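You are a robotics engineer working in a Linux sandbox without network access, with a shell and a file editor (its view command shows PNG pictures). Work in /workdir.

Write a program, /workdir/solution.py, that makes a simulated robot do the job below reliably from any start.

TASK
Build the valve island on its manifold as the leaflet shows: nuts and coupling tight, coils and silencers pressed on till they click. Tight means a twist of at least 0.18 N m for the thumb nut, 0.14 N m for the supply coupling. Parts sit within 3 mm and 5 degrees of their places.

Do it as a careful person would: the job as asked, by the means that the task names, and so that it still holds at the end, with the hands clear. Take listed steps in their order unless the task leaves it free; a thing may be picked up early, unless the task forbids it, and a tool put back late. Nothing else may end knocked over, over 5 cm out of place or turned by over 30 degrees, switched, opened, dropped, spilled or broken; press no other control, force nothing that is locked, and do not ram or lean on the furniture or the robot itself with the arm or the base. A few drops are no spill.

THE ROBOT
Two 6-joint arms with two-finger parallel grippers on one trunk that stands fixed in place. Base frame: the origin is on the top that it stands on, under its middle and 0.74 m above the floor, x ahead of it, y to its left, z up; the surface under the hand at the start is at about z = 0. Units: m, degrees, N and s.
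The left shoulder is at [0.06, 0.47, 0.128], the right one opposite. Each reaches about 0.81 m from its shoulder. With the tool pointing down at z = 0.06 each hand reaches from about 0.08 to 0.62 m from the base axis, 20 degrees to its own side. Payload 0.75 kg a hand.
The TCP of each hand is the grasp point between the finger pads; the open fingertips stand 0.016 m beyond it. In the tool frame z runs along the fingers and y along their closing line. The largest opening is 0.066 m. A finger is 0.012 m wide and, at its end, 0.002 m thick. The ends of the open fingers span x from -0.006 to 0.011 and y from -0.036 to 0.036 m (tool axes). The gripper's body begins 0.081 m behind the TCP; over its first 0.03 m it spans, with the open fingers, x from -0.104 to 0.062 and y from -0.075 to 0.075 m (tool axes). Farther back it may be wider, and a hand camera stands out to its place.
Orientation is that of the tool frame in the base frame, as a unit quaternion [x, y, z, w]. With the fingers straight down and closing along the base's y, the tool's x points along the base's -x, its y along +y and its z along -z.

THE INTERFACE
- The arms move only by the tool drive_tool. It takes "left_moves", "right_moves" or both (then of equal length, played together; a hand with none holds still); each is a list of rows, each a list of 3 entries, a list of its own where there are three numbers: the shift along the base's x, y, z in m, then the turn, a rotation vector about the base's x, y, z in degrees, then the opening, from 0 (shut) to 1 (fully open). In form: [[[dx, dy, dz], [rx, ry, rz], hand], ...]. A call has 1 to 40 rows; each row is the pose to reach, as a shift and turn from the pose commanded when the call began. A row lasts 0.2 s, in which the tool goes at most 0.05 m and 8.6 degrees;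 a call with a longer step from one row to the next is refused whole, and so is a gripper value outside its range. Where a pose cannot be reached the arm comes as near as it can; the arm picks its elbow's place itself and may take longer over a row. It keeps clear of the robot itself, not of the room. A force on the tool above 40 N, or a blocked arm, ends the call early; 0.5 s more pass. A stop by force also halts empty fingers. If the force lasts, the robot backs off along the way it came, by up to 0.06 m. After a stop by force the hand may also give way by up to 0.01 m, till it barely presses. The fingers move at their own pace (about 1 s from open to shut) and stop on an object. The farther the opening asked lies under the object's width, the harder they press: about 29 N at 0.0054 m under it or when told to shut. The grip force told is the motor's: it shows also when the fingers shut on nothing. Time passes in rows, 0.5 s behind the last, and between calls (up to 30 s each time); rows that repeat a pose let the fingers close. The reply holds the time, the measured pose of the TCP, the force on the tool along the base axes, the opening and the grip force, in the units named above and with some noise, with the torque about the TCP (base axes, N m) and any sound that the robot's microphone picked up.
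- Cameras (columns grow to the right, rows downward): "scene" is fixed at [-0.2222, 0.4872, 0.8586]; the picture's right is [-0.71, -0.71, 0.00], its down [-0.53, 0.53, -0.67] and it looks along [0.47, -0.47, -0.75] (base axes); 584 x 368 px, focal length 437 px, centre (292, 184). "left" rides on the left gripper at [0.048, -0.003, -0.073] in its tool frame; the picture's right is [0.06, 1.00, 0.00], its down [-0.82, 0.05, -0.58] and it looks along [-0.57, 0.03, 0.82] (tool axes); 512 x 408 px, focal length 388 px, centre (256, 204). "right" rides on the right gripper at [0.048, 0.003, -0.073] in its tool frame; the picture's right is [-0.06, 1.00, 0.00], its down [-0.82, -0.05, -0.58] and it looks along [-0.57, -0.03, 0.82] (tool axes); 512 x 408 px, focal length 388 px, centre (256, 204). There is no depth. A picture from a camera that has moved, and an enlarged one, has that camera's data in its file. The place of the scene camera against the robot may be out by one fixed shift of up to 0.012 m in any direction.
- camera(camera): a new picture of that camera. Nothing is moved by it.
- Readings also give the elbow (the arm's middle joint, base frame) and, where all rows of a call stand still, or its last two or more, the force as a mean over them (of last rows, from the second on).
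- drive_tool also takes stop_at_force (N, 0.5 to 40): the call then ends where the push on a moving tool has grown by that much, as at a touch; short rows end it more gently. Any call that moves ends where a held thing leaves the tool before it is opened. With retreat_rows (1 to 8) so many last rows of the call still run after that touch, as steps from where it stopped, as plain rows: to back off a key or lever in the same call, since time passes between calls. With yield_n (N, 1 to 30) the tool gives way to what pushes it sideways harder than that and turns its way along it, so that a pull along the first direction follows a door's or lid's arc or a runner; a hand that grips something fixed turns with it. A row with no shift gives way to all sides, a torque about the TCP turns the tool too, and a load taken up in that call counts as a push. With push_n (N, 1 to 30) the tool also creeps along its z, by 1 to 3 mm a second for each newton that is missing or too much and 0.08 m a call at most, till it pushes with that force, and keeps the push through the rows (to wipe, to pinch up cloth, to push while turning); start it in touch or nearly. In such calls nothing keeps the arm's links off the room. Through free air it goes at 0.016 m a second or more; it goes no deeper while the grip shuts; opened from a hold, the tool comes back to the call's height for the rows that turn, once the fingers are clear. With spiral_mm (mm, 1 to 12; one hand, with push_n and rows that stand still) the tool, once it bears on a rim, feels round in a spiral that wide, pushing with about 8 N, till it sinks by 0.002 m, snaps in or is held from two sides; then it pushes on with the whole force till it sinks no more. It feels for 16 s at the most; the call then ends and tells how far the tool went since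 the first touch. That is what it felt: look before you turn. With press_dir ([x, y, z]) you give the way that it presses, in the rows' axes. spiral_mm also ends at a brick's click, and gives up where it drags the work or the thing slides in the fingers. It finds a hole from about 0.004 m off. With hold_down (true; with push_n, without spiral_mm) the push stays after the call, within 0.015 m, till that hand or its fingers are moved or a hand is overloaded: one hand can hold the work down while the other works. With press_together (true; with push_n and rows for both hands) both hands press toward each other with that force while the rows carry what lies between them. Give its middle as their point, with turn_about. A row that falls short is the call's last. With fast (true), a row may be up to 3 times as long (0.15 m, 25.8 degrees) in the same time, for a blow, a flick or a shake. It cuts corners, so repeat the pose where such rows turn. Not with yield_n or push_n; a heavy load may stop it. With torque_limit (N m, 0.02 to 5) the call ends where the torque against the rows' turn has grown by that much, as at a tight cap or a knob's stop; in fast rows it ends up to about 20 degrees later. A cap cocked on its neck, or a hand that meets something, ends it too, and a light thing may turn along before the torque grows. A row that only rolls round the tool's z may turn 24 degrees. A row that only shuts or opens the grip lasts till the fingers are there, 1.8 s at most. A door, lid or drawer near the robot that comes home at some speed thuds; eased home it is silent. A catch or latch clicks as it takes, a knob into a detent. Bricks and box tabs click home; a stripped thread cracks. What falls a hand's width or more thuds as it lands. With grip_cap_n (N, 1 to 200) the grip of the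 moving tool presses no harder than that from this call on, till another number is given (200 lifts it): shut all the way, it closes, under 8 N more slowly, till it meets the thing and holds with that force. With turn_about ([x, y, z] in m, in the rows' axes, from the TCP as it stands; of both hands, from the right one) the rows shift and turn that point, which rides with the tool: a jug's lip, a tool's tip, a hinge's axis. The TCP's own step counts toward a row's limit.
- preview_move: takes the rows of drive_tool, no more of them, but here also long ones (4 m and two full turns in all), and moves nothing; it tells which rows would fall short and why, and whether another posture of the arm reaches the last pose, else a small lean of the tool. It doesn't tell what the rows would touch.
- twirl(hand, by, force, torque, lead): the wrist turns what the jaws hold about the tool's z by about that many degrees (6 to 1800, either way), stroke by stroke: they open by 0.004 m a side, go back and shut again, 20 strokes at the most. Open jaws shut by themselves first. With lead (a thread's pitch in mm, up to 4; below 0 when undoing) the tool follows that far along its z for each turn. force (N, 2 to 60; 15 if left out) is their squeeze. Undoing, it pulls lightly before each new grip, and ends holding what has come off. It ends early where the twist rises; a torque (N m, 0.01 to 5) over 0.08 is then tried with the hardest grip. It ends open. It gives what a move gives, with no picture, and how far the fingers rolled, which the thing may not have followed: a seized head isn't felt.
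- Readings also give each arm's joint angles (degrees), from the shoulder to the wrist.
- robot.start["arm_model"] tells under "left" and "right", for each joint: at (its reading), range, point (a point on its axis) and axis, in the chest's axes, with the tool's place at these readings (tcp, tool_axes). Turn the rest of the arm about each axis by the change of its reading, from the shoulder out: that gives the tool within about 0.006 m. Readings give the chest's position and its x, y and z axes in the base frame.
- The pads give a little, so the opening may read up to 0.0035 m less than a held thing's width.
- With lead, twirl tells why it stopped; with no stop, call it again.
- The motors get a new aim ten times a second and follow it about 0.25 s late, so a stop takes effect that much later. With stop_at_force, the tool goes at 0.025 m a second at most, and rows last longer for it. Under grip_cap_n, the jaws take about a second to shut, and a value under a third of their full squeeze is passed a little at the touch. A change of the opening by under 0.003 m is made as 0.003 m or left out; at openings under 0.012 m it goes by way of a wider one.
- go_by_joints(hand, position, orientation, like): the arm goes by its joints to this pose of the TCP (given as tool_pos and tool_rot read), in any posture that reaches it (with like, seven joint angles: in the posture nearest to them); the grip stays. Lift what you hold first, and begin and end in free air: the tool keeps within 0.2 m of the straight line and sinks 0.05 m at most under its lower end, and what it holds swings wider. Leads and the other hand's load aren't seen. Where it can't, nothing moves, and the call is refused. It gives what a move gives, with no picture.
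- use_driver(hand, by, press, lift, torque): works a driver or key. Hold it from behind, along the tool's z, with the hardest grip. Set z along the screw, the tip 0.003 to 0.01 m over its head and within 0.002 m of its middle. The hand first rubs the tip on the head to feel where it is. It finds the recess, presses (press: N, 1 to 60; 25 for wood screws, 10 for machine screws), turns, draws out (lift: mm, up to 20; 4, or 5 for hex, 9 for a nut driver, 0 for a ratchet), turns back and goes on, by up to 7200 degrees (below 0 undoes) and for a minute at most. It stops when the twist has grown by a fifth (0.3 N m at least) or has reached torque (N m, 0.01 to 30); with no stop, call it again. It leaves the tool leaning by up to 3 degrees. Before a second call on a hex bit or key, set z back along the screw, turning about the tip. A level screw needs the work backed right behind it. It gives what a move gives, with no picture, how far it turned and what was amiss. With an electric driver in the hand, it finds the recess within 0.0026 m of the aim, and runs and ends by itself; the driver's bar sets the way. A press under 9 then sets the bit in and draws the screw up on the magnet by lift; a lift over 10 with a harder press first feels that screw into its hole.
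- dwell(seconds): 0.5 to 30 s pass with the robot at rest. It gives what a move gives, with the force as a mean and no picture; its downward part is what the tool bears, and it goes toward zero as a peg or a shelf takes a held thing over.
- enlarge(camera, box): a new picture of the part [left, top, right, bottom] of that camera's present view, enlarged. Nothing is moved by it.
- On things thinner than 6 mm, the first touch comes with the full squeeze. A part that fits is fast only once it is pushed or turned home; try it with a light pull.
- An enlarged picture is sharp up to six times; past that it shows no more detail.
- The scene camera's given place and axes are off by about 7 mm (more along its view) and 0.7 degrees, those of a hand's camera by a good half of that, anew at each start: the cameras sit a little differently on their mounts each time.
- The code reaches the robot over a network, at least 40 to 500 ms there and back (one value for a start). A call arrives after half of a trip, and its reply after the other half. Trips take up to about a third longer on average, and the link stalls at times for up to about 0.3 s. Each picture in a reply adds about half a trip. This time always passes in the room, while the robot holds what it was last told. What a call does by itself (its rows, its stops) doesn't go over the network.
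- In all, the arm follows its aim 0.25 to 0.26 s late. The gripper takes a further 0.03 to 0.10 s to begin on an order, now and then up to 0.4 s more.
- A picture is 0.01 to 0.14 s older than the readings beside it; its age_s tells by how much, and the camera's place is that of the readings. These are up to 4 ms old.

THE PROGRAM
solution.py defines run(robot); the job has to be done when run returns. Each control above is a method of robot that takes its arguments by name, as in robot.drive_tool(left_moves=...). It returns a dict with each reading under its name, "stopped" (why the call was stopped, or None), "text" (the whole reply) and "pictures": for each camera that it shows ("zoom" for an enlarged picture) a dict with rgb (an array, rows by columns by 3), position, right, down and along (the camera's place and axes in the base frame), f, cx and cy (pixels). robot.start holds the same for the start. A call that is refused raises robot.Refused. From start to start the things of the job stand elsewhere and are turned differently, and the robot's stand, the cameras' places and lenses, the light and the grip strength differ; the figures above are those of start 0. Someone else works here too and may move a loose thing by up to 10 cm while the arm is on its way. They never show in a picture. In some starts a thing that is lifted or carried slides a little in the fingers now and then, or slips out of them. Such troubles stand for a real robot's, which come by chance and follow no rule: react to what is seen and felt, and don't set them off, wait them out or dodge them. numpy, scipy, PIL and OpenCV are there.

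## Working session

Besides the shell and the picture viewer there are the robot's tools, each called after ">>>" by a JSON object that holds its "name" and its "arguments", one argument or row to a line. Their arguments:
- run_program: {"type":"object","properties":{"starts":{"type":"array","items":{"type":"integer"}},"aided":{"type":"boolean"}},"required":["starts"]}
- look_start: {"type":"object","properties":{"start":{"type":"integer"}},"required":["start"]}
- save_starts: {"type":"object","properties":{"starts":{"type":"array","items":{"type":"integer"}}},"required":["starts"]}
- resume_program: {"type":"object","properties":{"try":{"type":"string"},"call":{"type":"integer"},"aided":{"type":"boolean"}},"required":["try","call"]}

Start 0 reads:
clock: 0.0
left_tool_pos: [0.3254, 0.1417, 0.2482]
left_tool_rot: [0.0, 1.0, 0.004, -0.004]
left_force: [-0.4, -0.1, -0.5]
left_torque: [0.01, 0.01, 0.02]
left_gripper_width: 0.066
left_gripper_force: 0.1
left_joint angles: [51.1, 13.4, 0.0, 68.6, 0.0, 98.7, 51.0]
left_elbow: [0.1399, 0.3709, 0.4061]
right_tool_pos: [0.3288, -0.132, 0.248]
right_tool_rot: [0.0, 1.0, -0.005, -0.003]
right_force: [0.8, -0.2, -0.2]
right_torque: [-0.01, 0.0, 0.01]
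right_gripper_width: 0.066
right_gripper_force: 0.0
right_joint angles: [51.5, 15.6, 0.0, 65.4, 0.0, 99.7, 51.5]
right_elbow: [0.146, -0.3621, 0.401]
chest position: [0.0, 0.0, 0.1281]
chest axes: [[1.0, -0.0002, 0.0], [0.0002, 1.0, 0.0], [0.0, 0.0, 1.0]]
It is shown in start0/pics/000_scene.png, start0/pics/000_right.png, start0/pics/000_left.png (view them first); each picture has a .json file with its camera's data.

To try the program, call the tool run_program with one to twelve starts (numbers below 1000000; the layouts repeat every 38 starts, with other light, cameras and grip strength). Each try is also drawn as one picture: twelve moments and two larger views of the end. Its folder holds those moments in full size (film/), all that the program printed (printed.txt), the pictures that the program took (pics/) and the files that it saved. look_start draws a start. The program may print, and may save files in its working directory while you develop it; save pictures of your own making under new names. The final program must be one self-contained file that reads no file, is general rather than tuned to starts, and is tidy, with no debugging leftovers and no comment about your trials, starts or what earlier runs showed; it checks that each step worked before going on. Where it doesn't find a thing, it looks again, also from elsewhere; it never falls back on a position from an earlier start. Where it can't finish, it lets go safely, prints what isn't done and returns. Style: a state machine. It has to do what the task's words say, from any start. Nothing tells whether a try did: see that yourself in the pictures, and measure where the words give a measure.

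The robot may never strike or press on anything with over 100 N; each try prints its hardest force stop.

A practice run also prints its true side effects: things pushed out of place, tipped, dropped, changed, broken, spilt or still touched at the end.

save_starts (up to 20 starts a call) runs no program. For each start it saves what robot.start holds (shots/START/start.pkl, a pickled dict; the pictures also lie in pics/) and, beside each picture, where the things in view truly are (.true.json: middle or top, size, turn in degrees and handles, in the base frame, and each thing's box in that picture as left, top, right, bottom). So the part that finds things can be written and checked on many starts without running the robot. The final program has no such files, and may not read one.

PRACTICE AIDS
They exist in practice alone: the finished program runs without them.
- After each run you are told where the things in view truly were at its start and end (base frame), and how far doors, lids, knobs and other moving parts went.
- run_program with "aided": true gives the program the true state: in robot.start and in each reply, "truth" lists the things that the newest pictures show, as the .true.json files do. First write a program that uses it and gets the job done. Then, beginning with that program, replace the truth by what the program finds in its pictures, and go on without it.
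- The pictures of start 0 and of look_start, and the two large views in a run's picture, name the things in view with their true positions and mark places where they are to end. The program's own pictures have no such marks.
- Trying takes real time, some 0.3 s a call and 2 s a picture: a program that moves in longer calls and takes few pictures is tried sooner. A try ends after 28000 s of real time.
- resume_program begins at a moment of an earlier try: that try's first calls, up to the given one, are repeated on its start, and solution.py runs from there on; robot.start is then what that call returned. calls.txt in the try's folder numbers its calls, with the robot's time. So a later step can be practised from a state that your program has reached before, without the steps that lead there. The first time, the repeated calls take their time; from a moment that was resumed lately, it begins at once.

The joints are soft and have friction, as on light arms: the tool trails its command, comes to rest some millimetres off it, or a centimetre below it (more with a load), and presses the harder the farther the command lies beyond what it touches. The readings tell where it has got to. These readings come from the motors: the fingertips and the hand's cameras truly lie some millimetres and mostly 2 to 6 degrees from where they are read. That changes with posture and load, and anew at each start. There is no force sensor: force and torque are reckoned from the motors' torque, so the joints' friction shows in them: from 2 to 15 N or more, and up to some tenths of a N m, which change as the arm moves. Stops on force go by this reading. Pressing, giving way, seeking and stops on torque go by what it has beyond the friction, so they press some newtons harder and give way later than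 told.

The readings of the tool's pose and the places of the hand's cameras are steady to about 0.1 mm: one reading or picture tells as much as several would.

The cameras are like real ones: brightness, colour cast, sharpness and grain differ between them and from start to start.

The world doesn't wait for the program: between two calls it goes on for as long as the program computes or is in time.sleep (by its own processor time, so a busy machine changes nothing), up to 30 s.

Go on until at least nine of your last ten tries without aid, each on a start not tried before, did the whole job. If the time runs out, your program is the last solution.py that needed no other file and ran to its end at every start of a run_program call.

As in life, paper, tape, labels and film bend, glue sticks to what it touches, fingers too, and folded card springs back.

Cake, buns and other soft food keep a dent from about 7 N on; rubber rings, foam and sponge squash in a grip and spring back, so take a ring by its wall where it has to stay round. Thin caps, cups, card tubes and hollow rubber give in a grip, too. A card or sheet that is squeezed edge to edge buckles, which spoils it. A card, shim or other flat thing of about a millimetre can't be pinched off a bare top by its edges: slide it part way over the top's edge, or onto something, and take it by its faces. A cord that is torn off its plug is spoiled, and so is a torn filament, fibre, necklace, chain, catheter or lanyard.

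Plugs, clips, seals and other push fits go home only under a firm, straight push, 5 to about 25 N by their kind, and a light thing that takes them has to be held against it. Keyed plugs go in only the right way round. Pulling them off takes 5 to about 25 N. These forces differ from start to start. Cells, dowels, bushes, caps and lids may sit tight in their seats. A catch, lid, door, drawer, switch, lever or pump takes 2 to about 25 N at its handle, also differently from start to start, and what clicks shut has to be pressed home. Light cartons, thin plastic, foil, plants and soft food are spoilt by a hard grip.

```bash
cd /workdir; ls -laR . | head -50; cat start0/pics/*.json; nproc; free -g; python3 -c "import cv2, scipy, numpy; print(cv2.__version__, scipy.__version__, numpy.__version__)"
```

```text
.:
total 16
drwxr-xr-x  4 agent agent 4096 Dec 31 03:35 .
drwxr-xr-x 22 root  root  4096 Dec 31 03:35 ..
drwxr-xr-x  2 agent agent 4096 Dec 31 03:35 pics
drwxr-xr-x  3 agent agent 4096 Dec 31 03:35 start0

./pics:
total 8
drwxr-xr-x 2 agent agent 4096 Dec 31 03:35 .
drwxr-xr-x 4 agent agent 4096 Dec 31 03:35 ..

./start0:
total 12
drwxr-xr-x 3 agent agent 4096 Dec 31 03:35 .
drwxr-xr-x 4 agent agent 4096 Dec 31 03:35 ..
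drwxr-xr-x 2 agent agent 4096 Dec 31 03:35 pics

./start0/pics:
total 996
drwxr-xr-x 2 agent agent   4096 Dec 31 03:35 .
drwxr-xr-x 3 agent agent   4096 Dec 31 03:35 ..
-rw-r--r-- 1 agent agent    197 Jan  1  1970 000_left.json
-rw-r--r-- 1 agent agent 293631 Jan  1  1970 000_left.png
-rw-r--r-- 1 agent agent    201 Jan  1  1970 000_right.json
-rw-r--r-- 1 agent agent 317891 Jan  1  1970 000_right.png
-rw-r--r-- 1 agent agent    200 Jan  1  1970 000_scene.json
-rw-r--r-- 1 agent agent 381114 Jan  1  1970 000_scene.png
{"position": [0.2779, 0.1383, 0.3222], "right": [-0.0581, 0.9983, 0.0088], "down": [0.8198, 0.0427, 0.571], "along": [0.5697, 0.0403, -0.8209], "f": 388.2, "cx": 256.0, "cy": 204.0, "age_s": 0.032}{"position": [0.2813, -0.1287, 0.3221], "right": [0.0613, 0.9981, -0.0114], "down": [0.8197, -0.0438, 0.5712], "along": [0.5696, -0.0443, -0.8208], "f": 388.2, "cx": 256.0, "cy": 204.0, "age_s": 0.042}{"position": [-0.2222, 0.4872, 0.8586], "right": [-0.7061, -0.7081, 0.0], "down": [-0.5278, 0.5263, -0.6667], "along": [0.4721, -0.4708, -0.7453], "f": 437.0, "cx": 292.0, "cy": 184.0, "age_s": 0.035}2
               total        used        free      shared  buff/cache   available
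Mem:               3           0           3           0           0           3
Swap:              0           0           0
4.12.0 1.16.1 2.3.5
```

View /workdir/start0/pics/000_scene.png

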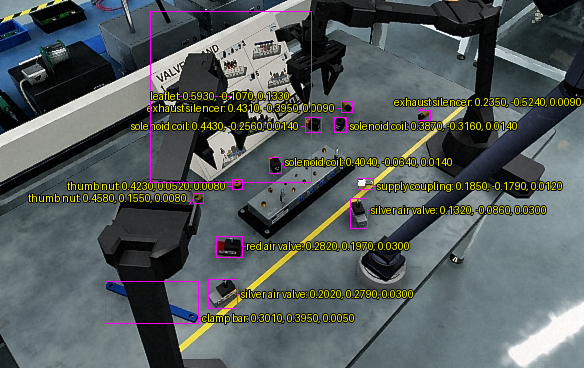

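View /workdir/start0/pics/000_right.png

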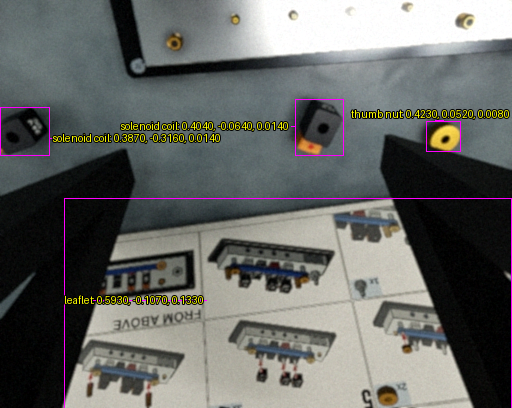

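View /workdir/start0/pics/000_left.png

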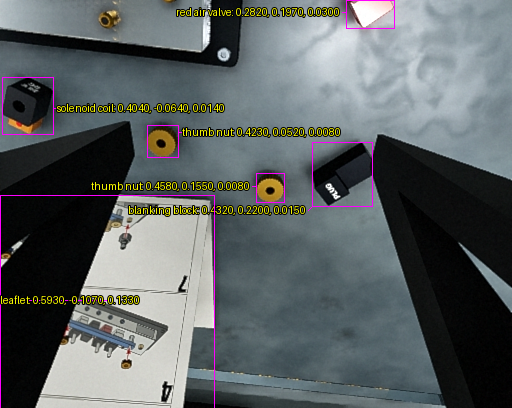

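>>> {"name": "save_starts", "arguments": {
  "starts": [0,1,2,3,4,5,6,7,8,9,10,11,12,13,14,15,16,17,18,19]
}}

```text
shots/0: start.pkl, pics/000_scene.true.json, pics/000_right.true.json, pics/000_left.true.json
shots/1: start.pkl, pics/000_scene.true.json, pics/000_right.true.json, pics/000_left.true.json
shots/2: start.pkl, pics/000_scene.true.json, pics/000_right.true.json, pics/000_left.true.json
shots/3: start.pkl, pics/000_scene.true.json, pics/000_right.true.json, pics/000_left.true.json
shots/4: start.pkl, pics/000_scene.true.json, pics/000_right.true.json, pics/000_left.true.json
shots/5: start.pkl, pics/000_scene.true.json, pics/000_right.true.json, pics/000_left.true.json
shots/6: start.pkl, pics/000_scene.true.json, pics/000_right.true.json, pics/000_left.true.json
shots/7: start.pkl, pics/000_scene.true.json, pics/000_right.true.json, pics/000_left.true.json
shots/8: start.pkl, pics/000_scene.true.json, pics/000_right.true.json, pics/000_left.true.json
shots/9: start.pkl, pics/000_scene.true.json, pics/000_right.true.json, pics/000_left.true.json
shots/10: start.pkl, pics/000_scene.true.json, pics/000_right.true.json, pics/000_left.true.json
shots/11: start.pkl, pics/000_scene.true.json, pics/000_right.true.json, pics/000_left.true.json
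shots/12: start.pkl, pics/000_scene.true.json, pics/000_right.true.json, pics/000_left.true.json
shots/13: start.pkl, pics/000_scene.true.json, pics/000_right.true.json, pics/000_left.true.json
shots/14: start.pkl, pics/000_scene.true.json, pics/000_right.true.json, pics/000_left.true.json
shots/15: start.pkl, pics/000_scene.true.json, pics/000_right.true.json, pics/000_left.true.json
shots/16: start.pkl, pics/000_scene.true.json, pics/000_right.true.json, pics/000_left.true.json
shots/17: start.pkl, pics/000_scene.true.json, pics/000_right.true.json, pics/000_left.true.json
shots/18: start.pkl, pics/000_scene.true.json, pics/000_right.true.json, pics/000_left.true.json
shots/19: start.pkl, pics/000_scene.true.json, pics/000_right.true.json, pics/000_left.true.json
```

>>> {"name": "look_start", "arguments": {
  "start": 1
}}

```text
clock: 0.0
left_tool_pos: [0.333, 0.1214, 0.2475]
left_tool_rot: [0.001, 1.0, 0.005, -0.004]
left_force: [-0.2, -0.3, 0.1]
left_torque: [-0.07, -0.03, -0.04]
left_gripper_width: 0.0659
left_gripper_force: 0.1
left_joint angles: [51.9, 18.2, 0.0, 61.7, 0.0, 100.9, 51.8]
left_elbow: [0.1532, 0.352, 0.3948]
right_tool_pos: [0.311, -0.1698, 0.2482]
right_tool_rot: [0.0, 1.0, -0.004, -0.004]
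right_force: [-0.2, -0.9, 0.1]
right_torque: [0.01, 0.0, -0.03]
right_gripper_width: 0.0659
right_gripper_force: 0.1
right_joint angles: [50.1, 6.9, 0.0, 77.5, 0.0, 96.3, 50.0]
right_elbow: [0.1208, -0.3969, 0.4191]
chest position: [0.0001, -0.0, 0.128]
chest axes: [[1.0, -0.0002, 0.0], [0.0002, 1.0, 0.0], [0.0, 0.0, 1.0]]
pictures: runs/002_start1/pics/000_scene.png, runs/002_start1/pics/000_right.png, runs/002_start1/pics/000_left.png
```

```bash
cd /workdir; for f in shots/0/pics/*.true.json; do echo $f; cat $f; echo; done; python3 -c "
import pickle
d=pickle.load(open('shots/0/start.pkl','rb'))
for k,v in d.items():
    if k=='pictures':
        for c,p in v.items(): print(c,{a:(b if a!='rgb' else b.shape) for a,b in p.items()})
    else: print(k,v)
"
```

```text
shots/0/pics/000_left.true.json
{"time_s": 0.0, "things": [{"name": "silver air valve", "centre": [0.202, 0.279, 0.03], "size": [0.024, 0.054, 0.06], "yaw": 173.0, "tilt": 0, "foot_top_z": [0.0, 0.06]}, {"name": "red air valve", "centre": [0.282, 0.197, 0.03], "size": [0.024, 0.054, 0.06], "yaw": 130.0, "tilt": 0, "foot_top_z": [0.0, 0.06], "box": [346, 0, 394, 28]}, {"name": "silver air valve", "centre": [0.132, -0.086, 0.03], "size": [0.024, 0.054, 0.06], "yaw": -121.0, "tilt": 0, "foot_top_z": [0.0, 0.06]}, {"name": "blanking block", "centre": [0.432, 0.22, 0.015], "size": [0.024, 0.054, 0.03], "yaw": -137.0, "tilt": 0, "foot_top_z": [0.0, 0.03], "box": [312, 142, 372, 206]}, {"name": "clamp bar", "centre": [0.301, 0.395, 0.005], "size": [0.22, 0.016, 0.01], "yaw": -156.0, "tilt": 0, "foot_top_z": [0.0, 0.01]}, {"name": "thumb nut", "centre": [0.458, 0.155, 0.008], "size": [0.026, 0.026, 0.015], "yaw": -27.0, "tilt": 0, "foot_top_z": [0.0, 0.015], "box": [256, 173, 284, 202]}, {"name": "thumb nut", "centre":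 [0.423, 0.052, 0.008], "size": [0.026, 0.026, 0.015], "yaw": -139.0, "tilt": 0, "foot_top_z": [0.0, 0.015], "box": [147, 125, 178, 157]}, {"name": "solenoid coil", "centre": [0.404, -0.064, 0.014], "size": [0.024, 0.041, 0.028], "yaw": -114.0, "tilt": 0, "foot_top_z": [0.0, 0.028], "box": [2, 77, 53, 134]}, {"name": "solenoid coil", "centre": [0.443, -0.256, 0.014], "size": [0.024, 0.041, 0.028], "yaw": -73.0, "tilt": 0, "foot_top_z": [0.0, 0.028]}, {"name": "solenoid coil", "centre": [0.387, -0.316, 0.014], "size": [0.024, 0.041, 0.028], "yaw": -163.0, "tilt": 0, "foot_top_z": [0.0, 0.028]}, {"name": "exhaust silencer", "centre": [0.431, -0.395, 0.009], "size": [0.019, 0.019, 0.039], "yaw": -20.0, "tilt": 94, "foot_top_z": [-0.002, 0.02]}, {"name": "exhaust silencer", "centre": [0.235, -0.524, 0.009], "size": [0.019, 0.019, 0.039], "yaw": -95.0, "tilt": 94, "foot_top_z": [-0.002, 0.02]}, {"name": "supply coupling", "centre": [0.185, -0.179, 0.012], "size": [0.026, 0.024, 0.037], "yaw": -45.0, "tilt": 90, "foot_top_z": [0.0, 0.024]}, {"name": "leaflet", "centre": [0.593, -0.107, 0.133], "size": [0.42, 0.193, 0.265], "yaw": -86.0, "tilt": 0, "foot_top_z": [0.0, 0.265], "box": [0, 195, 214, 408]}]}
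shots/0/pics/000_right.true.json
{"time_s": 0.0, "things": [{"name": "silver air valve", "centre": [0.202, 0.279, 0.03], "size": [0.024, 0.054, 0.06], "yaw": 173.0, "tilt": 0, "foot_top_z": [0.0, 0.06]}, {"name": "red air valve", "centre": [0.282, 0.197, 0.03], "size": [0.024, 0.054, 0.06], "yaw": 130.0, "tilt": 0, "foot_top_z": [0.0, 0.06]}, {"name": "silver air valve", "centre": [0.132, -0.086, 0.03], "size": [0.024, 0.054, 0.06], "yaw": -121.0, "tilt": 0, "foot_top_z": [0.0, 0.06]}, {"name": "blanking block", "centre": [0.432, 0.22, 0.015], "size": [0.024, 0.054, 0.03], "yaw": -137.0, "tilt": 0, "foot_top_z": [0.0, 0.03]}, {"name": "clamp bar", "centre": [0.301, 0.395, 0.005], "size": [0.22, 0.016, 0.01], "yaw": -156.0, "tilt": 0, "foot_top_z": [0.0, 0.01]}, {"name": "thumb nut", "centre": [0.458, 0.155, 0.008], "size": [0.026, 0.026, 0.015], "yaw": -27.0, "tilt": 0, "foot_top_z": [0.0, 0.015]}, {"name": "thumb nut", "centre": [0.423, 0.052, 0.008], "size": [0.026, 0.026, 0.015], "yaw": -139.0, "tilt": 0, "foot_top_z": [0.0, 0.015], "box": [426, 121, 460, 151]}, {"name": "solenoid coil", "centre": [0.404, -0.064, 0.014], "size": [0.024, 0.041, 0.028], "yaw": -114.0, "tilt": 0, "foot_top_z": [0.0, 0.028], "box": [295, 99, 343, 155]}, {"name": "solenoid coil", "centre": [0.443, -0.256, 0.014], "size": [0.024, 0.041, 0.028], "yaw": -73.0, "tilt": 0, "foot_top_z": [0.0, 0.028]}, {"name": "solenoid coil", "centre": [0.387, -0.316, 0.014], "size": [0.024, 0.041, 0.028], "yaw": -163.0, "tilt": 0, "foot_top_z": [0.0, 0.028], "box": [0, 107, 49, 155]}, {"name": "exhaust silencer", "centre": [0.431, -0.395, 0.009], "size": [0.019, 0.019, 0.039], "yaw": -20.0, "tilt": 94, "foot_top_z": [-0.002, 0.02]}, {"name": "exhaust silencer", "centre": [0.235, -0.524, 0.009], "size": [0.019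, 0.019, 0.039], "yaw": -95.0, "tilt": 94, "foot_top_z": [-0.002, 0.02]}, {"name": "supply coupling", "centre": [0.185, -0.179, 0.012], "size": [0.026, 0.024, 0.037], "yaw": -45.0, "tilt": 90, "foot_top_z": [0.0, 0.024]}, {"name": "leaflet", "centre": [0.593, -0.107, 0.133], "size": [0.42, 0.193, 0.265], "yaw": -86.0, "tilt": 0, "foot_top_z": [0.0, 0.265], "box": [64, 198, 511, 408]}]}
shots/0/pics/000_scene.true.json
{"time_s": 0.0, "things": [{"name": "silver air valve", "centre": [0.202, 0.279, 0.03], "size": [0.024, 0.054, 0.06], "yaw": 173.0, "tilt": 0, "foot_top_z": [0.0, 0.06], "box": [208, 279, 237, 308]}, {"name": "red air valve", "centre": [0.282, 0.197, 0.03], "size": [0.024, 0.054, 0.06], "yaw": 130.0, "tilt": 0, "foot_top_z": [0.0, 0.06], "box": [216, 236, 242, 257]}, {"name": "silver air valve", "centre": [0.132, -0.086, 0.03], "size": [0.024, 0.054, 0.06], "yaw": -121.0, "tilt": 0, "foot_top_z": [0.0, 0.06], "box": [350, 198, 367, 228]}, {"name": "blanking block", "centre": [0.432, 0.22, 0.015], "size": [0.024, 0.054, 0.03], "yaw": -137.0, "tilt": 0, "foot_top_z": [0.0, 0.03]}, {"name": "clamp bar", "centre": [0.301, 0.395, 0.005], "size": [0.22, 0.016, 0.01], "yaw": -156.0, "tilt": 0, "foot_top_z": [0.0, 0.01], "box": [105, 281, 198, 323]}, {"name": "thumb nut", "centre": [0.458, 0.155, 0.008], "size": [0.026, 0.026, 0.015], "yaw": -27.0, "tilt": 0, "foot_top_z": [0.0, 0.015], "box": [193, 193, 203, 203]}, {"name": "thumb nut", "centre": [0.423, 0.052, 0.008], "size": [0.026, 0.026, 0.015], "yaw": -139.0, "tilt": 0, "foot_top_z": [0.0, 0.015], "box": [232, 179, 242, 189]}, {"name": "solenoid coil", "centre": [0.404, -0.064, 0.014], "size": [0.024, 0.041, 0.028], "yaw": -114.0, "tilt": 0, "foot_top_z": [0.0, 0.028], "box": [269, 157, 281, 173]}, {"name": "solenoid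 coil", "centre": [0.443, -0.256, 0.014], "size": [0.024, 0.041, 0.028], "yaw": -73.0, "tilt": 0, "foot_top_z": [0.0, 0.028], "box": [305, 117, 321, 132]}, {"name": "solenoid coil", "centre": [0.387, -0.316, 0.014], "size": [0.024, 0.041, 0.028], "yaw": -163.0, "tilt": 0, "foot_top_z": [0.0, 0.028], "box": [334, 117, 346, 132]}, {"name": "exhaust silencer", "centre": [0.431, -0.395, 0.009], "size": [0.019, 0.019, 0.039], "yaw": -20.0, "tilt": 94, "foot_top_z": [-0.002, 0.02], "box": [341, 101, 352, 112]}, {"name": "exhaust silencer", "centre": [0.235, -0.524, 0.009], "size": [0.019, 0.019, 0.039], "yaw": -95.0, "tilt": 94, "foot_top_z": [-0.002, 0.02], "box": [417, 110, 430, 120]}, {"name": "supply coupling", "centre": [0.185, -0.179, 0.012], "size": [0.026, 0.024, 0.037], "yaw": -45.0, "tilt": 90, "foot_top_z": [0.0, 0.024], "box": [357, 178, 373, 189]}, {"name": "leaflet", "centre": [0.593, -0.107, 0.133], "size": [0.42, 0.193, 0.265], "yaw": -86.0, "tilt": 0, "foot_top_z": [0.0, 0.265], "box": [150, 11, 311, 182]}]}
stopped None
text clock: 0.0
left_tool_pos: [0.3254, 0.1417, 0.2482]
left_tool_rot: [0.0, 1.0, 0.004, -0.004]
left_force: [-0.4, -0.1, -0.5]
left_torque: [0.01, 0.01, 0.02]
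left_gripper_width: 0.066
left_gripper_force: 0.1
left_joint angles: [51.1, 13.4, 0.0, 68.6, 0.0, 98.7, 51.0]
left_elbow: [0.1399, 0.3709, 0.4061]
right_tool_pos: [0.3288, -0.132, 0.248]
right_tool_rot: [0.0, 1.0, -0.005, -0.003]
right_force: [0.8, -0.2, -0.2]
right_torque: [-0.01, 0.0, 0.01]
right_gripper_width: 0.066
right_gripper_force: 0.0
right_joint angles: [51.5, 15.6, 0.0, 65.4, 0.0, 99.7, 51.5]
right_elbow: [0.146, -0.3621, 0.401]
chest position: [0.0, 0.0, 0.1281]
chest axes: [[1.0, -0.0002, 0.0], [0.0002, 1.0, 0.0], [0.0, 0.0, 1.0]]
clock 0.0
left_tool_pos [0.3254, 0.1417, 0.2482]
left_tool_rot [0.0, 1.0, 0.004, -0.004]
left_force [-0.4, -0.1, -0.5]
left_torque [0.01, 0.01, 0.02]
left_gripper_width 0.066
left_gripper_force 0.1
left_joint angles [51.1, 13.4, 0.0, 68.6, 0.0, 98.7, 51.0]
left_elbow [0.1399, 0.3709, 0.4061]
right_tool_pos [0.3288, -0.132, 0.248]
right_tool_rot [0.0, 1.0, -0.005, -0.003]
right_force [0.8, -0.2, -0.2]
right_torque [-0.01, 0.0, 0.01]
right_gripper_width 0.066
right_gripper_force 0.0
right_joint angles [51.5, 15.6, 0.0, 65.4, 0.0, 99.7, 51.5]
right_elbow [0.146, -0.3621, 0.401]
chest position [0.0, 0.0, 0.1281]
chest axes [[1.0, -0.0002, 0.0], [0.0002, 1.0, 0.0], [0.0, 0.0, 1.0]]
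scene {'position': array([-0.2222,  0.4872,  0.8586]), 'right': array([-0.7061, -0.7081,  0.    ]), 'down': array([-0.5278,  0.5263, -0.6667]), 'along': array([ 0.4721, -0.4708, -0.7453]), 'f': 437.0, 'cx': 292.0, 'cy': 184.0, 'age_s': 0.035, 'rgb': (368, 584, 3)}
right {'position': array([ 0.2813, -0.1287,  0.3221]), 'right': array([ 0.0613,  0.9981, -0.0114]), 'down': array([ 0.8197, -0.0438,  0.5712]), 'along': array([ 0.5696, -0.0443, -0.8208]), 'f': 388.2, 'cx': 256.0, 'cy': 204.0, 'age_s': 0.042, 'rgb': (408, 512, 3)}
left {'position': array([0.2779, 0.1383, 0.3222]), 'right': array([-0.0581,  0.9983,  0.0088]), 'down': array([0.8198, 0.0427, 0.571 ]), 'along': array([ 0.5697,  0.0403, -0.8209]), 'f': 388.2, 'cx': 256.0, 'cy': 204.0, 'age_s': 0.032, 'rgb': (408, 512, 3)}
arm_model {'left': {'at': [51.06, 13.39, 0.0, 68.62, -0.01, 98.68, 51.02], 'range': [[-175.0, 175.0], [-104.0, 70.0], [0.0, 0.0], [2.0, 178.0], [-175.0, 175.0], [-105.0, 126.0], [-175.0, 175.0]], 'point': [[0.06, 0.47, -0.048], [0.06, 0.47, 0.0], [0.06, 0.47, 0.0], [0.1401, 0.3709, 0.2781], [0.2645, 0.2168, 0.3059], [0.3268, 0.1398, 0.3198], [0.326, 0.1408, 0.215]], 'axis': [[0.0, 0.0, -1.0], [0.7779, 0.6284, 0.0], [0.0, 0.0, 0.0], [0.7779, 0.6284, 0.0], [-0.6223, 0.7703, -0.139], [0.7778, 0.6285, 0.0002], [0.0074, -0.0095, 0.9999]], 'slides': [False, False, False, False, False, False, False], 'tcp': [0.3254, 0.1417, 0.12], 'tool_axes': [[-1.0, -0.0001, 0.0066], [-0.0001, 1.0, 0.0095], [-0.0066, 0.0095, -0.9999]]}, 'right': {'at': [51.51, 15.61, 0.0, 65.43, -0.03, 99.66, 51.45], 'range': [[-175.0, 175.0], [-104.0, 70.0], [0.0, 0.0], [2.0, 178.0], [-175.0, 175.0], [-105.0, 126.0], [-175.0, 175.0]], 'point': [[0.06, -0.47, -0.048], [0.06, -0.47, 0.0], [0.06, -0.47, 0.0], [0.1459, -0.3619, 0.273], [0.2689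, -0.2073, 0.3041], [0.3303, -0.13, 0.3197], [0.3296, -0.131, 0.215]], 'axis': [[0.0, 0.0, 1.0], [-0.7828, 0.6223, 0.0], [0.0, 0.0, 0.0], [-0.7828, 0.6223, 0.0], [0.6147, 0.7732, 0.1559], [-0.7827, 0.6224, -0.0005], [-0.0071, -0.0097, -0.9999]], 'slides': [False, False, False, False, False, False, False], 'tcp': [0.329, -0.1319, 0.12], 'tool_axes': [[-1.0, -0.0002, 0.0063], [-0.0003, 1.0, -0.0097], [-0.0063, -0.0097, -0.9999]]}}
```

View /workdir/runs/002_start1/pics/000_scene.png

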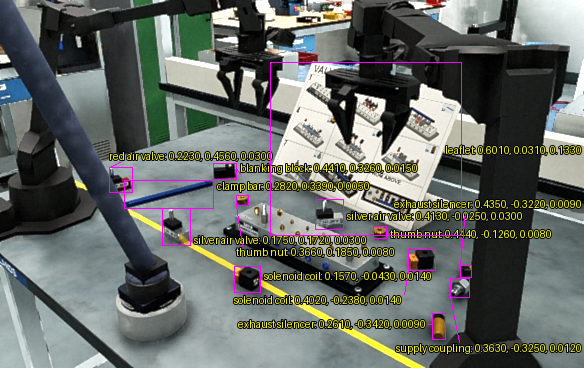

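>>> {"name": "save_starts", "arguments": {
  "starts": [20,21,22,23,24,25,26,27,28,29,30,31,32,33,34,35,36,37,38,39]
}}

```text
shots/20: start.pkl, pics/000_scene.true.json, pics/000_right.true.json, pics/000_left.true.json
shots/21: start.pkl, pics/000_scene.true.json, pics/000_right.true.json, pics/000_left.true.json
shots/22: start.pkl, pics/000_scene.true.json, pics/000_right.true.json, pics/000_left.true.json
shots/23: start.pkl, pics/000_scene.true.json, pics/000_right.true.json, pics/000_left.true.json
shots/24: start.pkl, pics/000_scene.true.json, pics/000_right.true.json, pics/000_left.true.json
shots/25: start.pkl, pics/000_scene.true.json, pics/000_right.true.json, pics/000_left.true.json
shots/26: start.pkl, pics/000_scene.true.json, pics/000_right.true.json, pics/000_left.true.json
shots/27: start.pkl, pics/000_scene.true.json, pics/000_right.true.json, pics/000_left.true.json
shots/28: start.pkl, pics/000_scene.true.json, pics/000_right.true.json, pics/000_left.true.json
shots/29: start.pkl, pics/000_scene.true.json, pics/000_right.true.json, pics/000_left.true.json
shots/30: start.pkl, pics/000_scene.true.json, pics/000_right.true.json, pics/000_left.true.json
shots/31: start.pkl, pics/000_scene.true.json, pics/000_right.true.json, pics/000_left.true.json
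shots/32: start.pkl, pics/000_scene.true.json, pics/000_right.true.json, pics/000_left.true.json
shots/33: start.pkl, pics/000_scene.true.json, pics/000_right.true.json, pics/000_left.true.json
shots/34: start.pkl, pics/000_scene.true.json, pics/000_right.true.json, pics/000_left.true.json
shots/35: start.pkl, pics/000_scene.true.json, pics/000_right.true.json, pics/000_left.true.json
shots/36: start.pkl, pics/000_scene.true.json, pics/000_right.true.json, pics/000_left.true.json
shots/37: start.pkl, pics/000_scene.true.json, pics/000_right.true.json, pics/000_left.true.json
shots/38: start.pkl, pics/000_scene.true.json, pics/000_right.true.json, pics/000_left.true.json
shots/39: start.pkl, pics/000_scene.true.json, pics/000_right.true.json, pics/000_left.true.json
```

```bash
cd /workdir; mkdir -p dev; cat > dev/mont.py <<'E'
import pickle,sys,numpy as np,cv2
from PIL import Image
def mont(ims,cols):
    h=max(i.shape[0] for i in ims);w=max(i.shape[1] for i in ims)
    rows=(len(ims)+cols-1)//cols
    o=np.zeros((rows*h,cols*w,3),np.uint8)
    for k,i in enumerate(ims):
        o[k//cols*h:k//cols*h+i.shape[0],k%cols*w:k%cols*w+i.shape[1]]=i
    return o
if __name__=='__main__':
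    for b in range(0,36,12):
        ims=[]
        for s in range(b,b+12):
            d=pickle.load(open(f'shots/{s}/start.pkl','rb'))
            im=d['pictures']['scene']['rgb'].copy()
            cv2.putText(im,str(s),(5,25),0,0.8,(255,255,0),2)
            ims.append(im)
        Image.fromarray(mont(ims,3)).save(f'dev/m{b}.png')
E
python3 dev/mont.py; python3 -c "
import pickle,numpy as np
np.set_printoptions(precision=3,suppress=True)
for s in range(40):
    d=pickle.load(open(f'shots/{s}/start.pkl','rb'))
    p=d['pictures']['scene']; l=d['pictures']['left']
    print(s,p['position'],p['along'],p['f'],p['rgb'].shape,l['f'],d['pictures']['right']['f'],l['rgb'].shape,d['left_tool_pos'],d['right_tool_pos'],d['chest position'],d['arm_model']['left']['point'][0])
"
```

```text
0 [-0.222  0.487  0.859] [ 0.472 -0.471 -0.745] 437.0 (368, 584, 3) 388.2 388.2 (408, 512, 3) [0.3254, 0.1417, 0.2482] [0.3288, -0.132, 0.248] [0.0, 0.0, 0.1281] [0.06, 0.47, -0.048]
1 [-0.32  -0.565  0.517] [ 0.679  0.603 -0.418] 505.5 (368, 584, 3) 388.2 388.2 (408, 512, 3) [0.333, 0.1214, 0.2475] [0.311, -0.1698, 0.2482] [0.0001, -0.0, 0.128] [0.06, 0.47, -0.048]
2 [-0.565 -0.775  0.858] [ 0.587  0.602 -0.542] 505.5 (368, 584, 3) 388.2 388.2 (408, 512, 3) [0.3183, 0.1567, 0.2485] [0.3288, -0.1324, 0.248] [-0.0002, -0.0001, 0.1278] [0.06, 0.47, -0.048]
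3 [-0.033  0.466  0.959] [ 0.26  -0.455 -0.852] 337.2 (368, 584, 3) 388.2 388.2 (408, 512, 3) [0.3482, 0.0678, 0.2472] [0.3005, -0.1881, 0.2489] [-0.0, 0.0001, 0.1281] [0.06, 0.47, -0.048]
4 [-0.366  0.474  0.834] [ 0.466 -0.515 -0.72 ] 376.9 (368, 584, 3) 388.2 388.2 (408, 512, 3) [0.3005, 0.4699, 0.3231] [0.2947, -0.4357, 0.3263] [0.0001, -0.0002, 0.1279] [0.06, 0.47, -0.048]
5 [-0.153 -0.564  0.888] [ 0.39   0.531 -0.753] 427.5 (368, 584, 3) 388.2 388.2 (408, 512, 3) [0.3151, 0.315, 0.2694] [0.3958, -0.4698, 0.2041] [0.0001, 0.0001, 0.1282] [0.06, 0.47, -0.048]
6 [ 0.015 -0.886  0.99 ] [ 0.199  0.711 -0.675] 505.5 (368, 584, 3) 388.2 388.2 (408, 512, 3) [0.3344, 0.3119, 0.2768] [0.3506, -0.0539, 0.2479] [0.0001, -0.0001, 0.1279] [0.06, 0.47, -0.048]
7 [-0.312 -0.617  0.619] [ 0.536  0.658 -0.529] 485.4 (368, 584, 3) 388.2 388.2 (408, 512, 3) [0.2715, 0.1032, 0.2958] [0.3001, -0.1888, 0.2832] [-0.0001, 0.0001, 0.1281] [0.06, 0.47, -0.048]
8 [0.013 0.111 1.079] [ 0.301 -0.057 -0.952] 505.5 (368, 584, 3) 388.2 388.2 (408, 512, 3) [0.3116, 0.1687, 0.2484] [0.3477, -0.0703, 0.2469] [-0.0, 0.0, 0.128] [0.06, 0.47, -0.048]
9 [-0.134  0.457  0.97 ] [ 0.351 -0.425 -0.834] 397.8 (368, 584, 3) 388.2 388.2 (408, 512, 3) [0.3003, 0.4701, 0.326] [0.3008, -0.2912, 0.343] [0.0, 0.0002, 0.1279] [0.06, 0.47, -0.048]
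10 [-0.769 -0.599  0.804] [ 0.722  0.477 -0.502] 505.5 (368, 584, 3) 388.2 388.2 (408, 512, 3) [0.3318, 0.1254, 0.2475] [0.35, -0.2292, 0.2488] [0.0002, 0.0001, 0.1279] [0.06, 0.47, -0.048]
11 [-0.272  0.395  1.02 ] [ 0.413 -0.388 -0.824] 458.5 (368, 584, 3) 388.2 388.2 (408, 512, 3) [0.3963, 0.4693, 0.2455] [0.3937, -0.3353, 0.2495] [0.0, -0.0, 0.1282] [0.06, 0.47, -0.048]
12 [-0.129 -0.555  0.94 ] [ 0.392  0.454 -0.8  ] 383.7 (368, 584, 3) 388.2 388.2 (408, 512, 3) [0.3416, 0.0947, 0.2474] [0.305, -0.1814, 0.2795] [-0.0001, -0.0002, 0.128] [0.06, 0.47, -0.048]
13 [-0.081  1.03   0.947] [ 0.262 -0.736 -0.624] 505.5 (368, 584, 3) 388.2 388.2 (408, 512, 3) [0.3305, 0.1285, 0.248] [0.3317, -0.1249, 0.2474] [-0.0001, 0.0, 0.1282] [0.06, 0.47, -0.048]
14 [-0.407 -1.135  1.308] [ 0.337  0.655 -0.676] 505.5 (368, 584, 3) 388.2 388.2 (408, 512, 3) [0.3205, 0.1521, 0.2481] [0.2766, -0.0861, 0.2906] [0.0, -0.0, 0.1281] [0.06, 0.47, -0.048]
15 [-0.945 -1.496  1.339] [ 0.519  0.664 -0.538] 505.5 (368, 584, 3) 388.2 388.2 (408, 512, 3) [0.3439, 0.086, 0.2478] [0.3111, -0.1696, 0.2487] [0.0, 0.0001, 0.1279] [0.06, 0.47, -0.048]
16 [0.043 0.272 1.141] [ 0.112 -0.176 -0.978] 383.9 (368, 584, 3) 388.2 388.2 (408, 512, 3) [0.2711, 0.1033, 0.2813] [0.314, -0.1639, 0.2484] [-0.0002, -0.0001, 0.1281] [0.06, 0.47, -0.048]
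17 [-0.357 -0.571  0.717] [ 0.568  0.628 -0.531] 505.5 (368, 584, 3) 388.2 388.2 (408, 512, 3) [0.2719, 0.3189, 0.3297] [0.3958, -0.4696, 0.205] [0.0002, 0.0002, 0.128] [0.06, 0.47, -0.048]
18 [-0.613 -1.523  1.538] [ 0.407  0.678 -0.611] 505.5 (368, 584, 3) 388.2 388.2 (408, 512, 3) [0.3535, 0.312, 0.249] [0.2874, -0.0345, 0.2469] [-0.0, -0.0002, 0.128] [0.06, 0.47, -0.048]
19 [ 0.114 -0.904  0.333] [ 0.198  0.944 -0.264] 437.7 (368, 584, 3) 388.2 388.2 (408, 512, 3) [0.3014, 0.1867, 0.2491] [0.3305, -0.1276, 0.2476] [-0.0, 0.0001, 0.1278] [0.06, 0.47, -0.048]
20 [-0.5   -1.12   1.428] [ 0.333  0.587 -0.738] 505.5 (368, 584, 3) 388.2 388.2 (408, 512, 3) [0.3019, 0.1863, 0.2867] [0.2793, -0.0789, 0.2736] [-0.0001, -0.0001, 0.128] [0.06, 0.47, -0.048]
21 [-0.249 -0.447  1.004] [ 0.424  0.518 -0.743] 505.5 (368, 584, 3) 388.2 388.2 (408, 512, 3) [0.3282, 0.3964, 0.343] [0.3956, -0.4695, 0.2045] [0.0001, 0.0, 0.128] [0.06, 0.47, -0.048]
22 [-0.18  -0.622  1.326] [ 0.325  0.45  -0.832] 505.5 (368, 584, 3) 388.2 388.2 (408, 512, 3) [0.3153, 0.4159, 0.3497] [0.3955, -0.4703, 0.2046] [0.0, 0.0003, 0.1281] [0.06, 0.47, -0.048]
23 [-0.096 -0.537  0.95 ] [ 0.309  0.602 -0.736] 505.5 (368, 584, 3) 388.2 388.2 (408, 512, 3) [0.3508, 0.4648, 0.2927] [0.3957, -0.4709, 0.204] [0.0001, -0.0001, 0.128] [0.06, 0.47, -0.048]
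24 [-0.816  1.021  1.021] [ 0.604 -0.584 -0.542] 505.5 (368, 584, 3) 388.2 388.2 (408, 512, 3) [0.2878, 0.0355, 0.2466] [0.2999, -0.1896, 0.3062] [0.0, 0.0, 0.1281] [0.06, 0.47, -0.048]
25 [ 0.027 -0.145  1.16 ] [ 0.26   0.011 -0.966] 354.5 (368, 584, 3) 388.2 388.2 (408, 512, 3) [0.2885, 0.0303, 0.2466] [0.3906, -0.3697, 0.2491] [-0.0001, 0.0, 0.1281] [0.06, 0.47, -0.048]
26 [-0.005 -0.304  1.188] [ 0.29   0.211 -0.933] 435.4 (368, 584, 3) 388.2 388.2 (408, 512, 3) [0.339, 0.1029, 0.2472] [0.3232, -0.1447, 0.2481] [0.0001, 0.0001, 0.1282] [0.06, 0.47, -0.048]
27 [-0.391  0.585  0.631] [ 0.628 -0.572 -0.528] 505.5 (368, 584, 3) 388.2 388.2 (408, 512, 3) [0.2844, 0.2118, 0.3139] [0.3425, -0.0918, 0.2469] [0.0001, -0.0001, 0.1279] [0.06, 0.47, -0.048]
28 [-0.323  0.571  1.255] [ 0.377 -0.37  -0.849] 505.5 (368, 584, 3) 388.2 388.2 (408, 512, 3) [0.3083, 0.1751, 0.2487] [0.3255, -0.1403, 0.2471] [-0.0, -0.0001, 0.1282] [0.06, 0.47, -0.048]
29 [-0.176  0.499  0.915] [ 0.415 -0.387 -0.823] 454.0 (368, 584, 3) 388.2 388.2 (408, 512, 3) [0.3245, 0.1422, 0.2715] [0.3059, -0.1789, 0.2485] [-0.0002, 0.0001, 0.128] [0.06, 0.47, -0.048]
30 [-0.461 -0.501  0.764] [ 0.584  0.504 -0.636] 505.5 (368, 584, 3) 388.2 388.2 (408, 512, 3) [0.306, 0.1791, 0.2489] [0.34, -0.0997, 0.2466] [-0.0, 0.0001, 0.1281] [0.06, 0.47, -0.048]
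31 [-0.319  0.413  0.911] [ 0.493 -0.374 -0.785] 471.6 (368, 584, 3) 388.2 388.2 (408, 512, 3) [0.3332, 0.1222, 0.248] [0.2728, -0.0986, 0.2792] [0.0001, -0.0001, 0.1281] [0.06, 0.47, -0.048]
32 [-0.105 -0.883  0.53 ] [ 0.391  0.803 -0.45 ] 505.5 (368, 584, 3) 388.2 388.2 (408, 512, 3) [0.3419, 0.242, 0.2483] [0.2766, -0.0879, 0.2882] [0.0001, 0.0001, 0.1279] [0.06, 0.47, -0.048]
33 [-0.641  0.738  0.971] [ 0.625 -0.519 -0.583] 505.5 (368, 584, 3) 388.2 388.2 (408, 512, 3) [0.3959, 0.4697, 0.2049] [0.2835, -0.3082, 0.3603] [-0.0001, -0.0001, 0.128] [0.06, 0.47, -0.048]
34 [-0.901  0.927  1.048] [ 0.693 -0.488 -0.53 ] 505.5 (368, 584, 3) 388.2 388.2 (408, 512, 3) [0.396, 0.4693, 0.2449] [0.4046, -0.3532, 0.249] [0.0, 0.0001, 0.1281] [0.06, 0.47, -0.048]
35 [-1.103  1.439  1.438] [ 0.602 -0.546 -0.583] 505.5 (368, 584, 3) 388.2 388.2 (408, 512, 3) [0.3337, 0.3733, 0.3043] [0.3961, -0.4707, 0.2047] [0.0002, -0.0, 0.1279] [0.06, 0.47, -0.048]
36 [-0.43   0.819  1.498] [ 0.381 -0.46  -0.802] 505.5 (368, 584, 3) 388.2 388.2 (408, 512, 3) [0.2879, 0.0366, 0.2469] [0.3497, -0.3328, 0.2498] [0.0001, 0.0001, 0.1281] [0.06, 0.47, -0.048]
37 [-0.296 -0.891  1.495] [ 0.316  0.506 -0.802] 505.5 (368, 584, 3) 388.2 388.2 (408, 512, 3) [0.3275, 0.135, 0.2471] [0.3479, -0.2332, 0.2493] [-0.0001, 0.0, 0.128] [0.06, 0.47, -0.048]
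38 [-0.377 -0.731  0.508] [ 0.626  0.662 -0.412] 476.9 (368, 584, 3) 388.2 388.2 (408, 512, 3) [0.3328, 0.1223, 0.2477] [0.3294, -0.1304, 0.2723] [-0.0, 0.0001, 0.1281] [0.06, 0.47, -0.048]
39 [0.12  0.899 0.43 ] [ 0.24 -0.87 -0.43] 505.5 (368, 584, 3) 388.2 388.2 (408, 512, 3) [0.3291, 0.132, 0.2477] [0.3285, -0.1325, 0.2476] [0.0, -0.0002, 0.128] [0.06, 0.47, -0.048]
```

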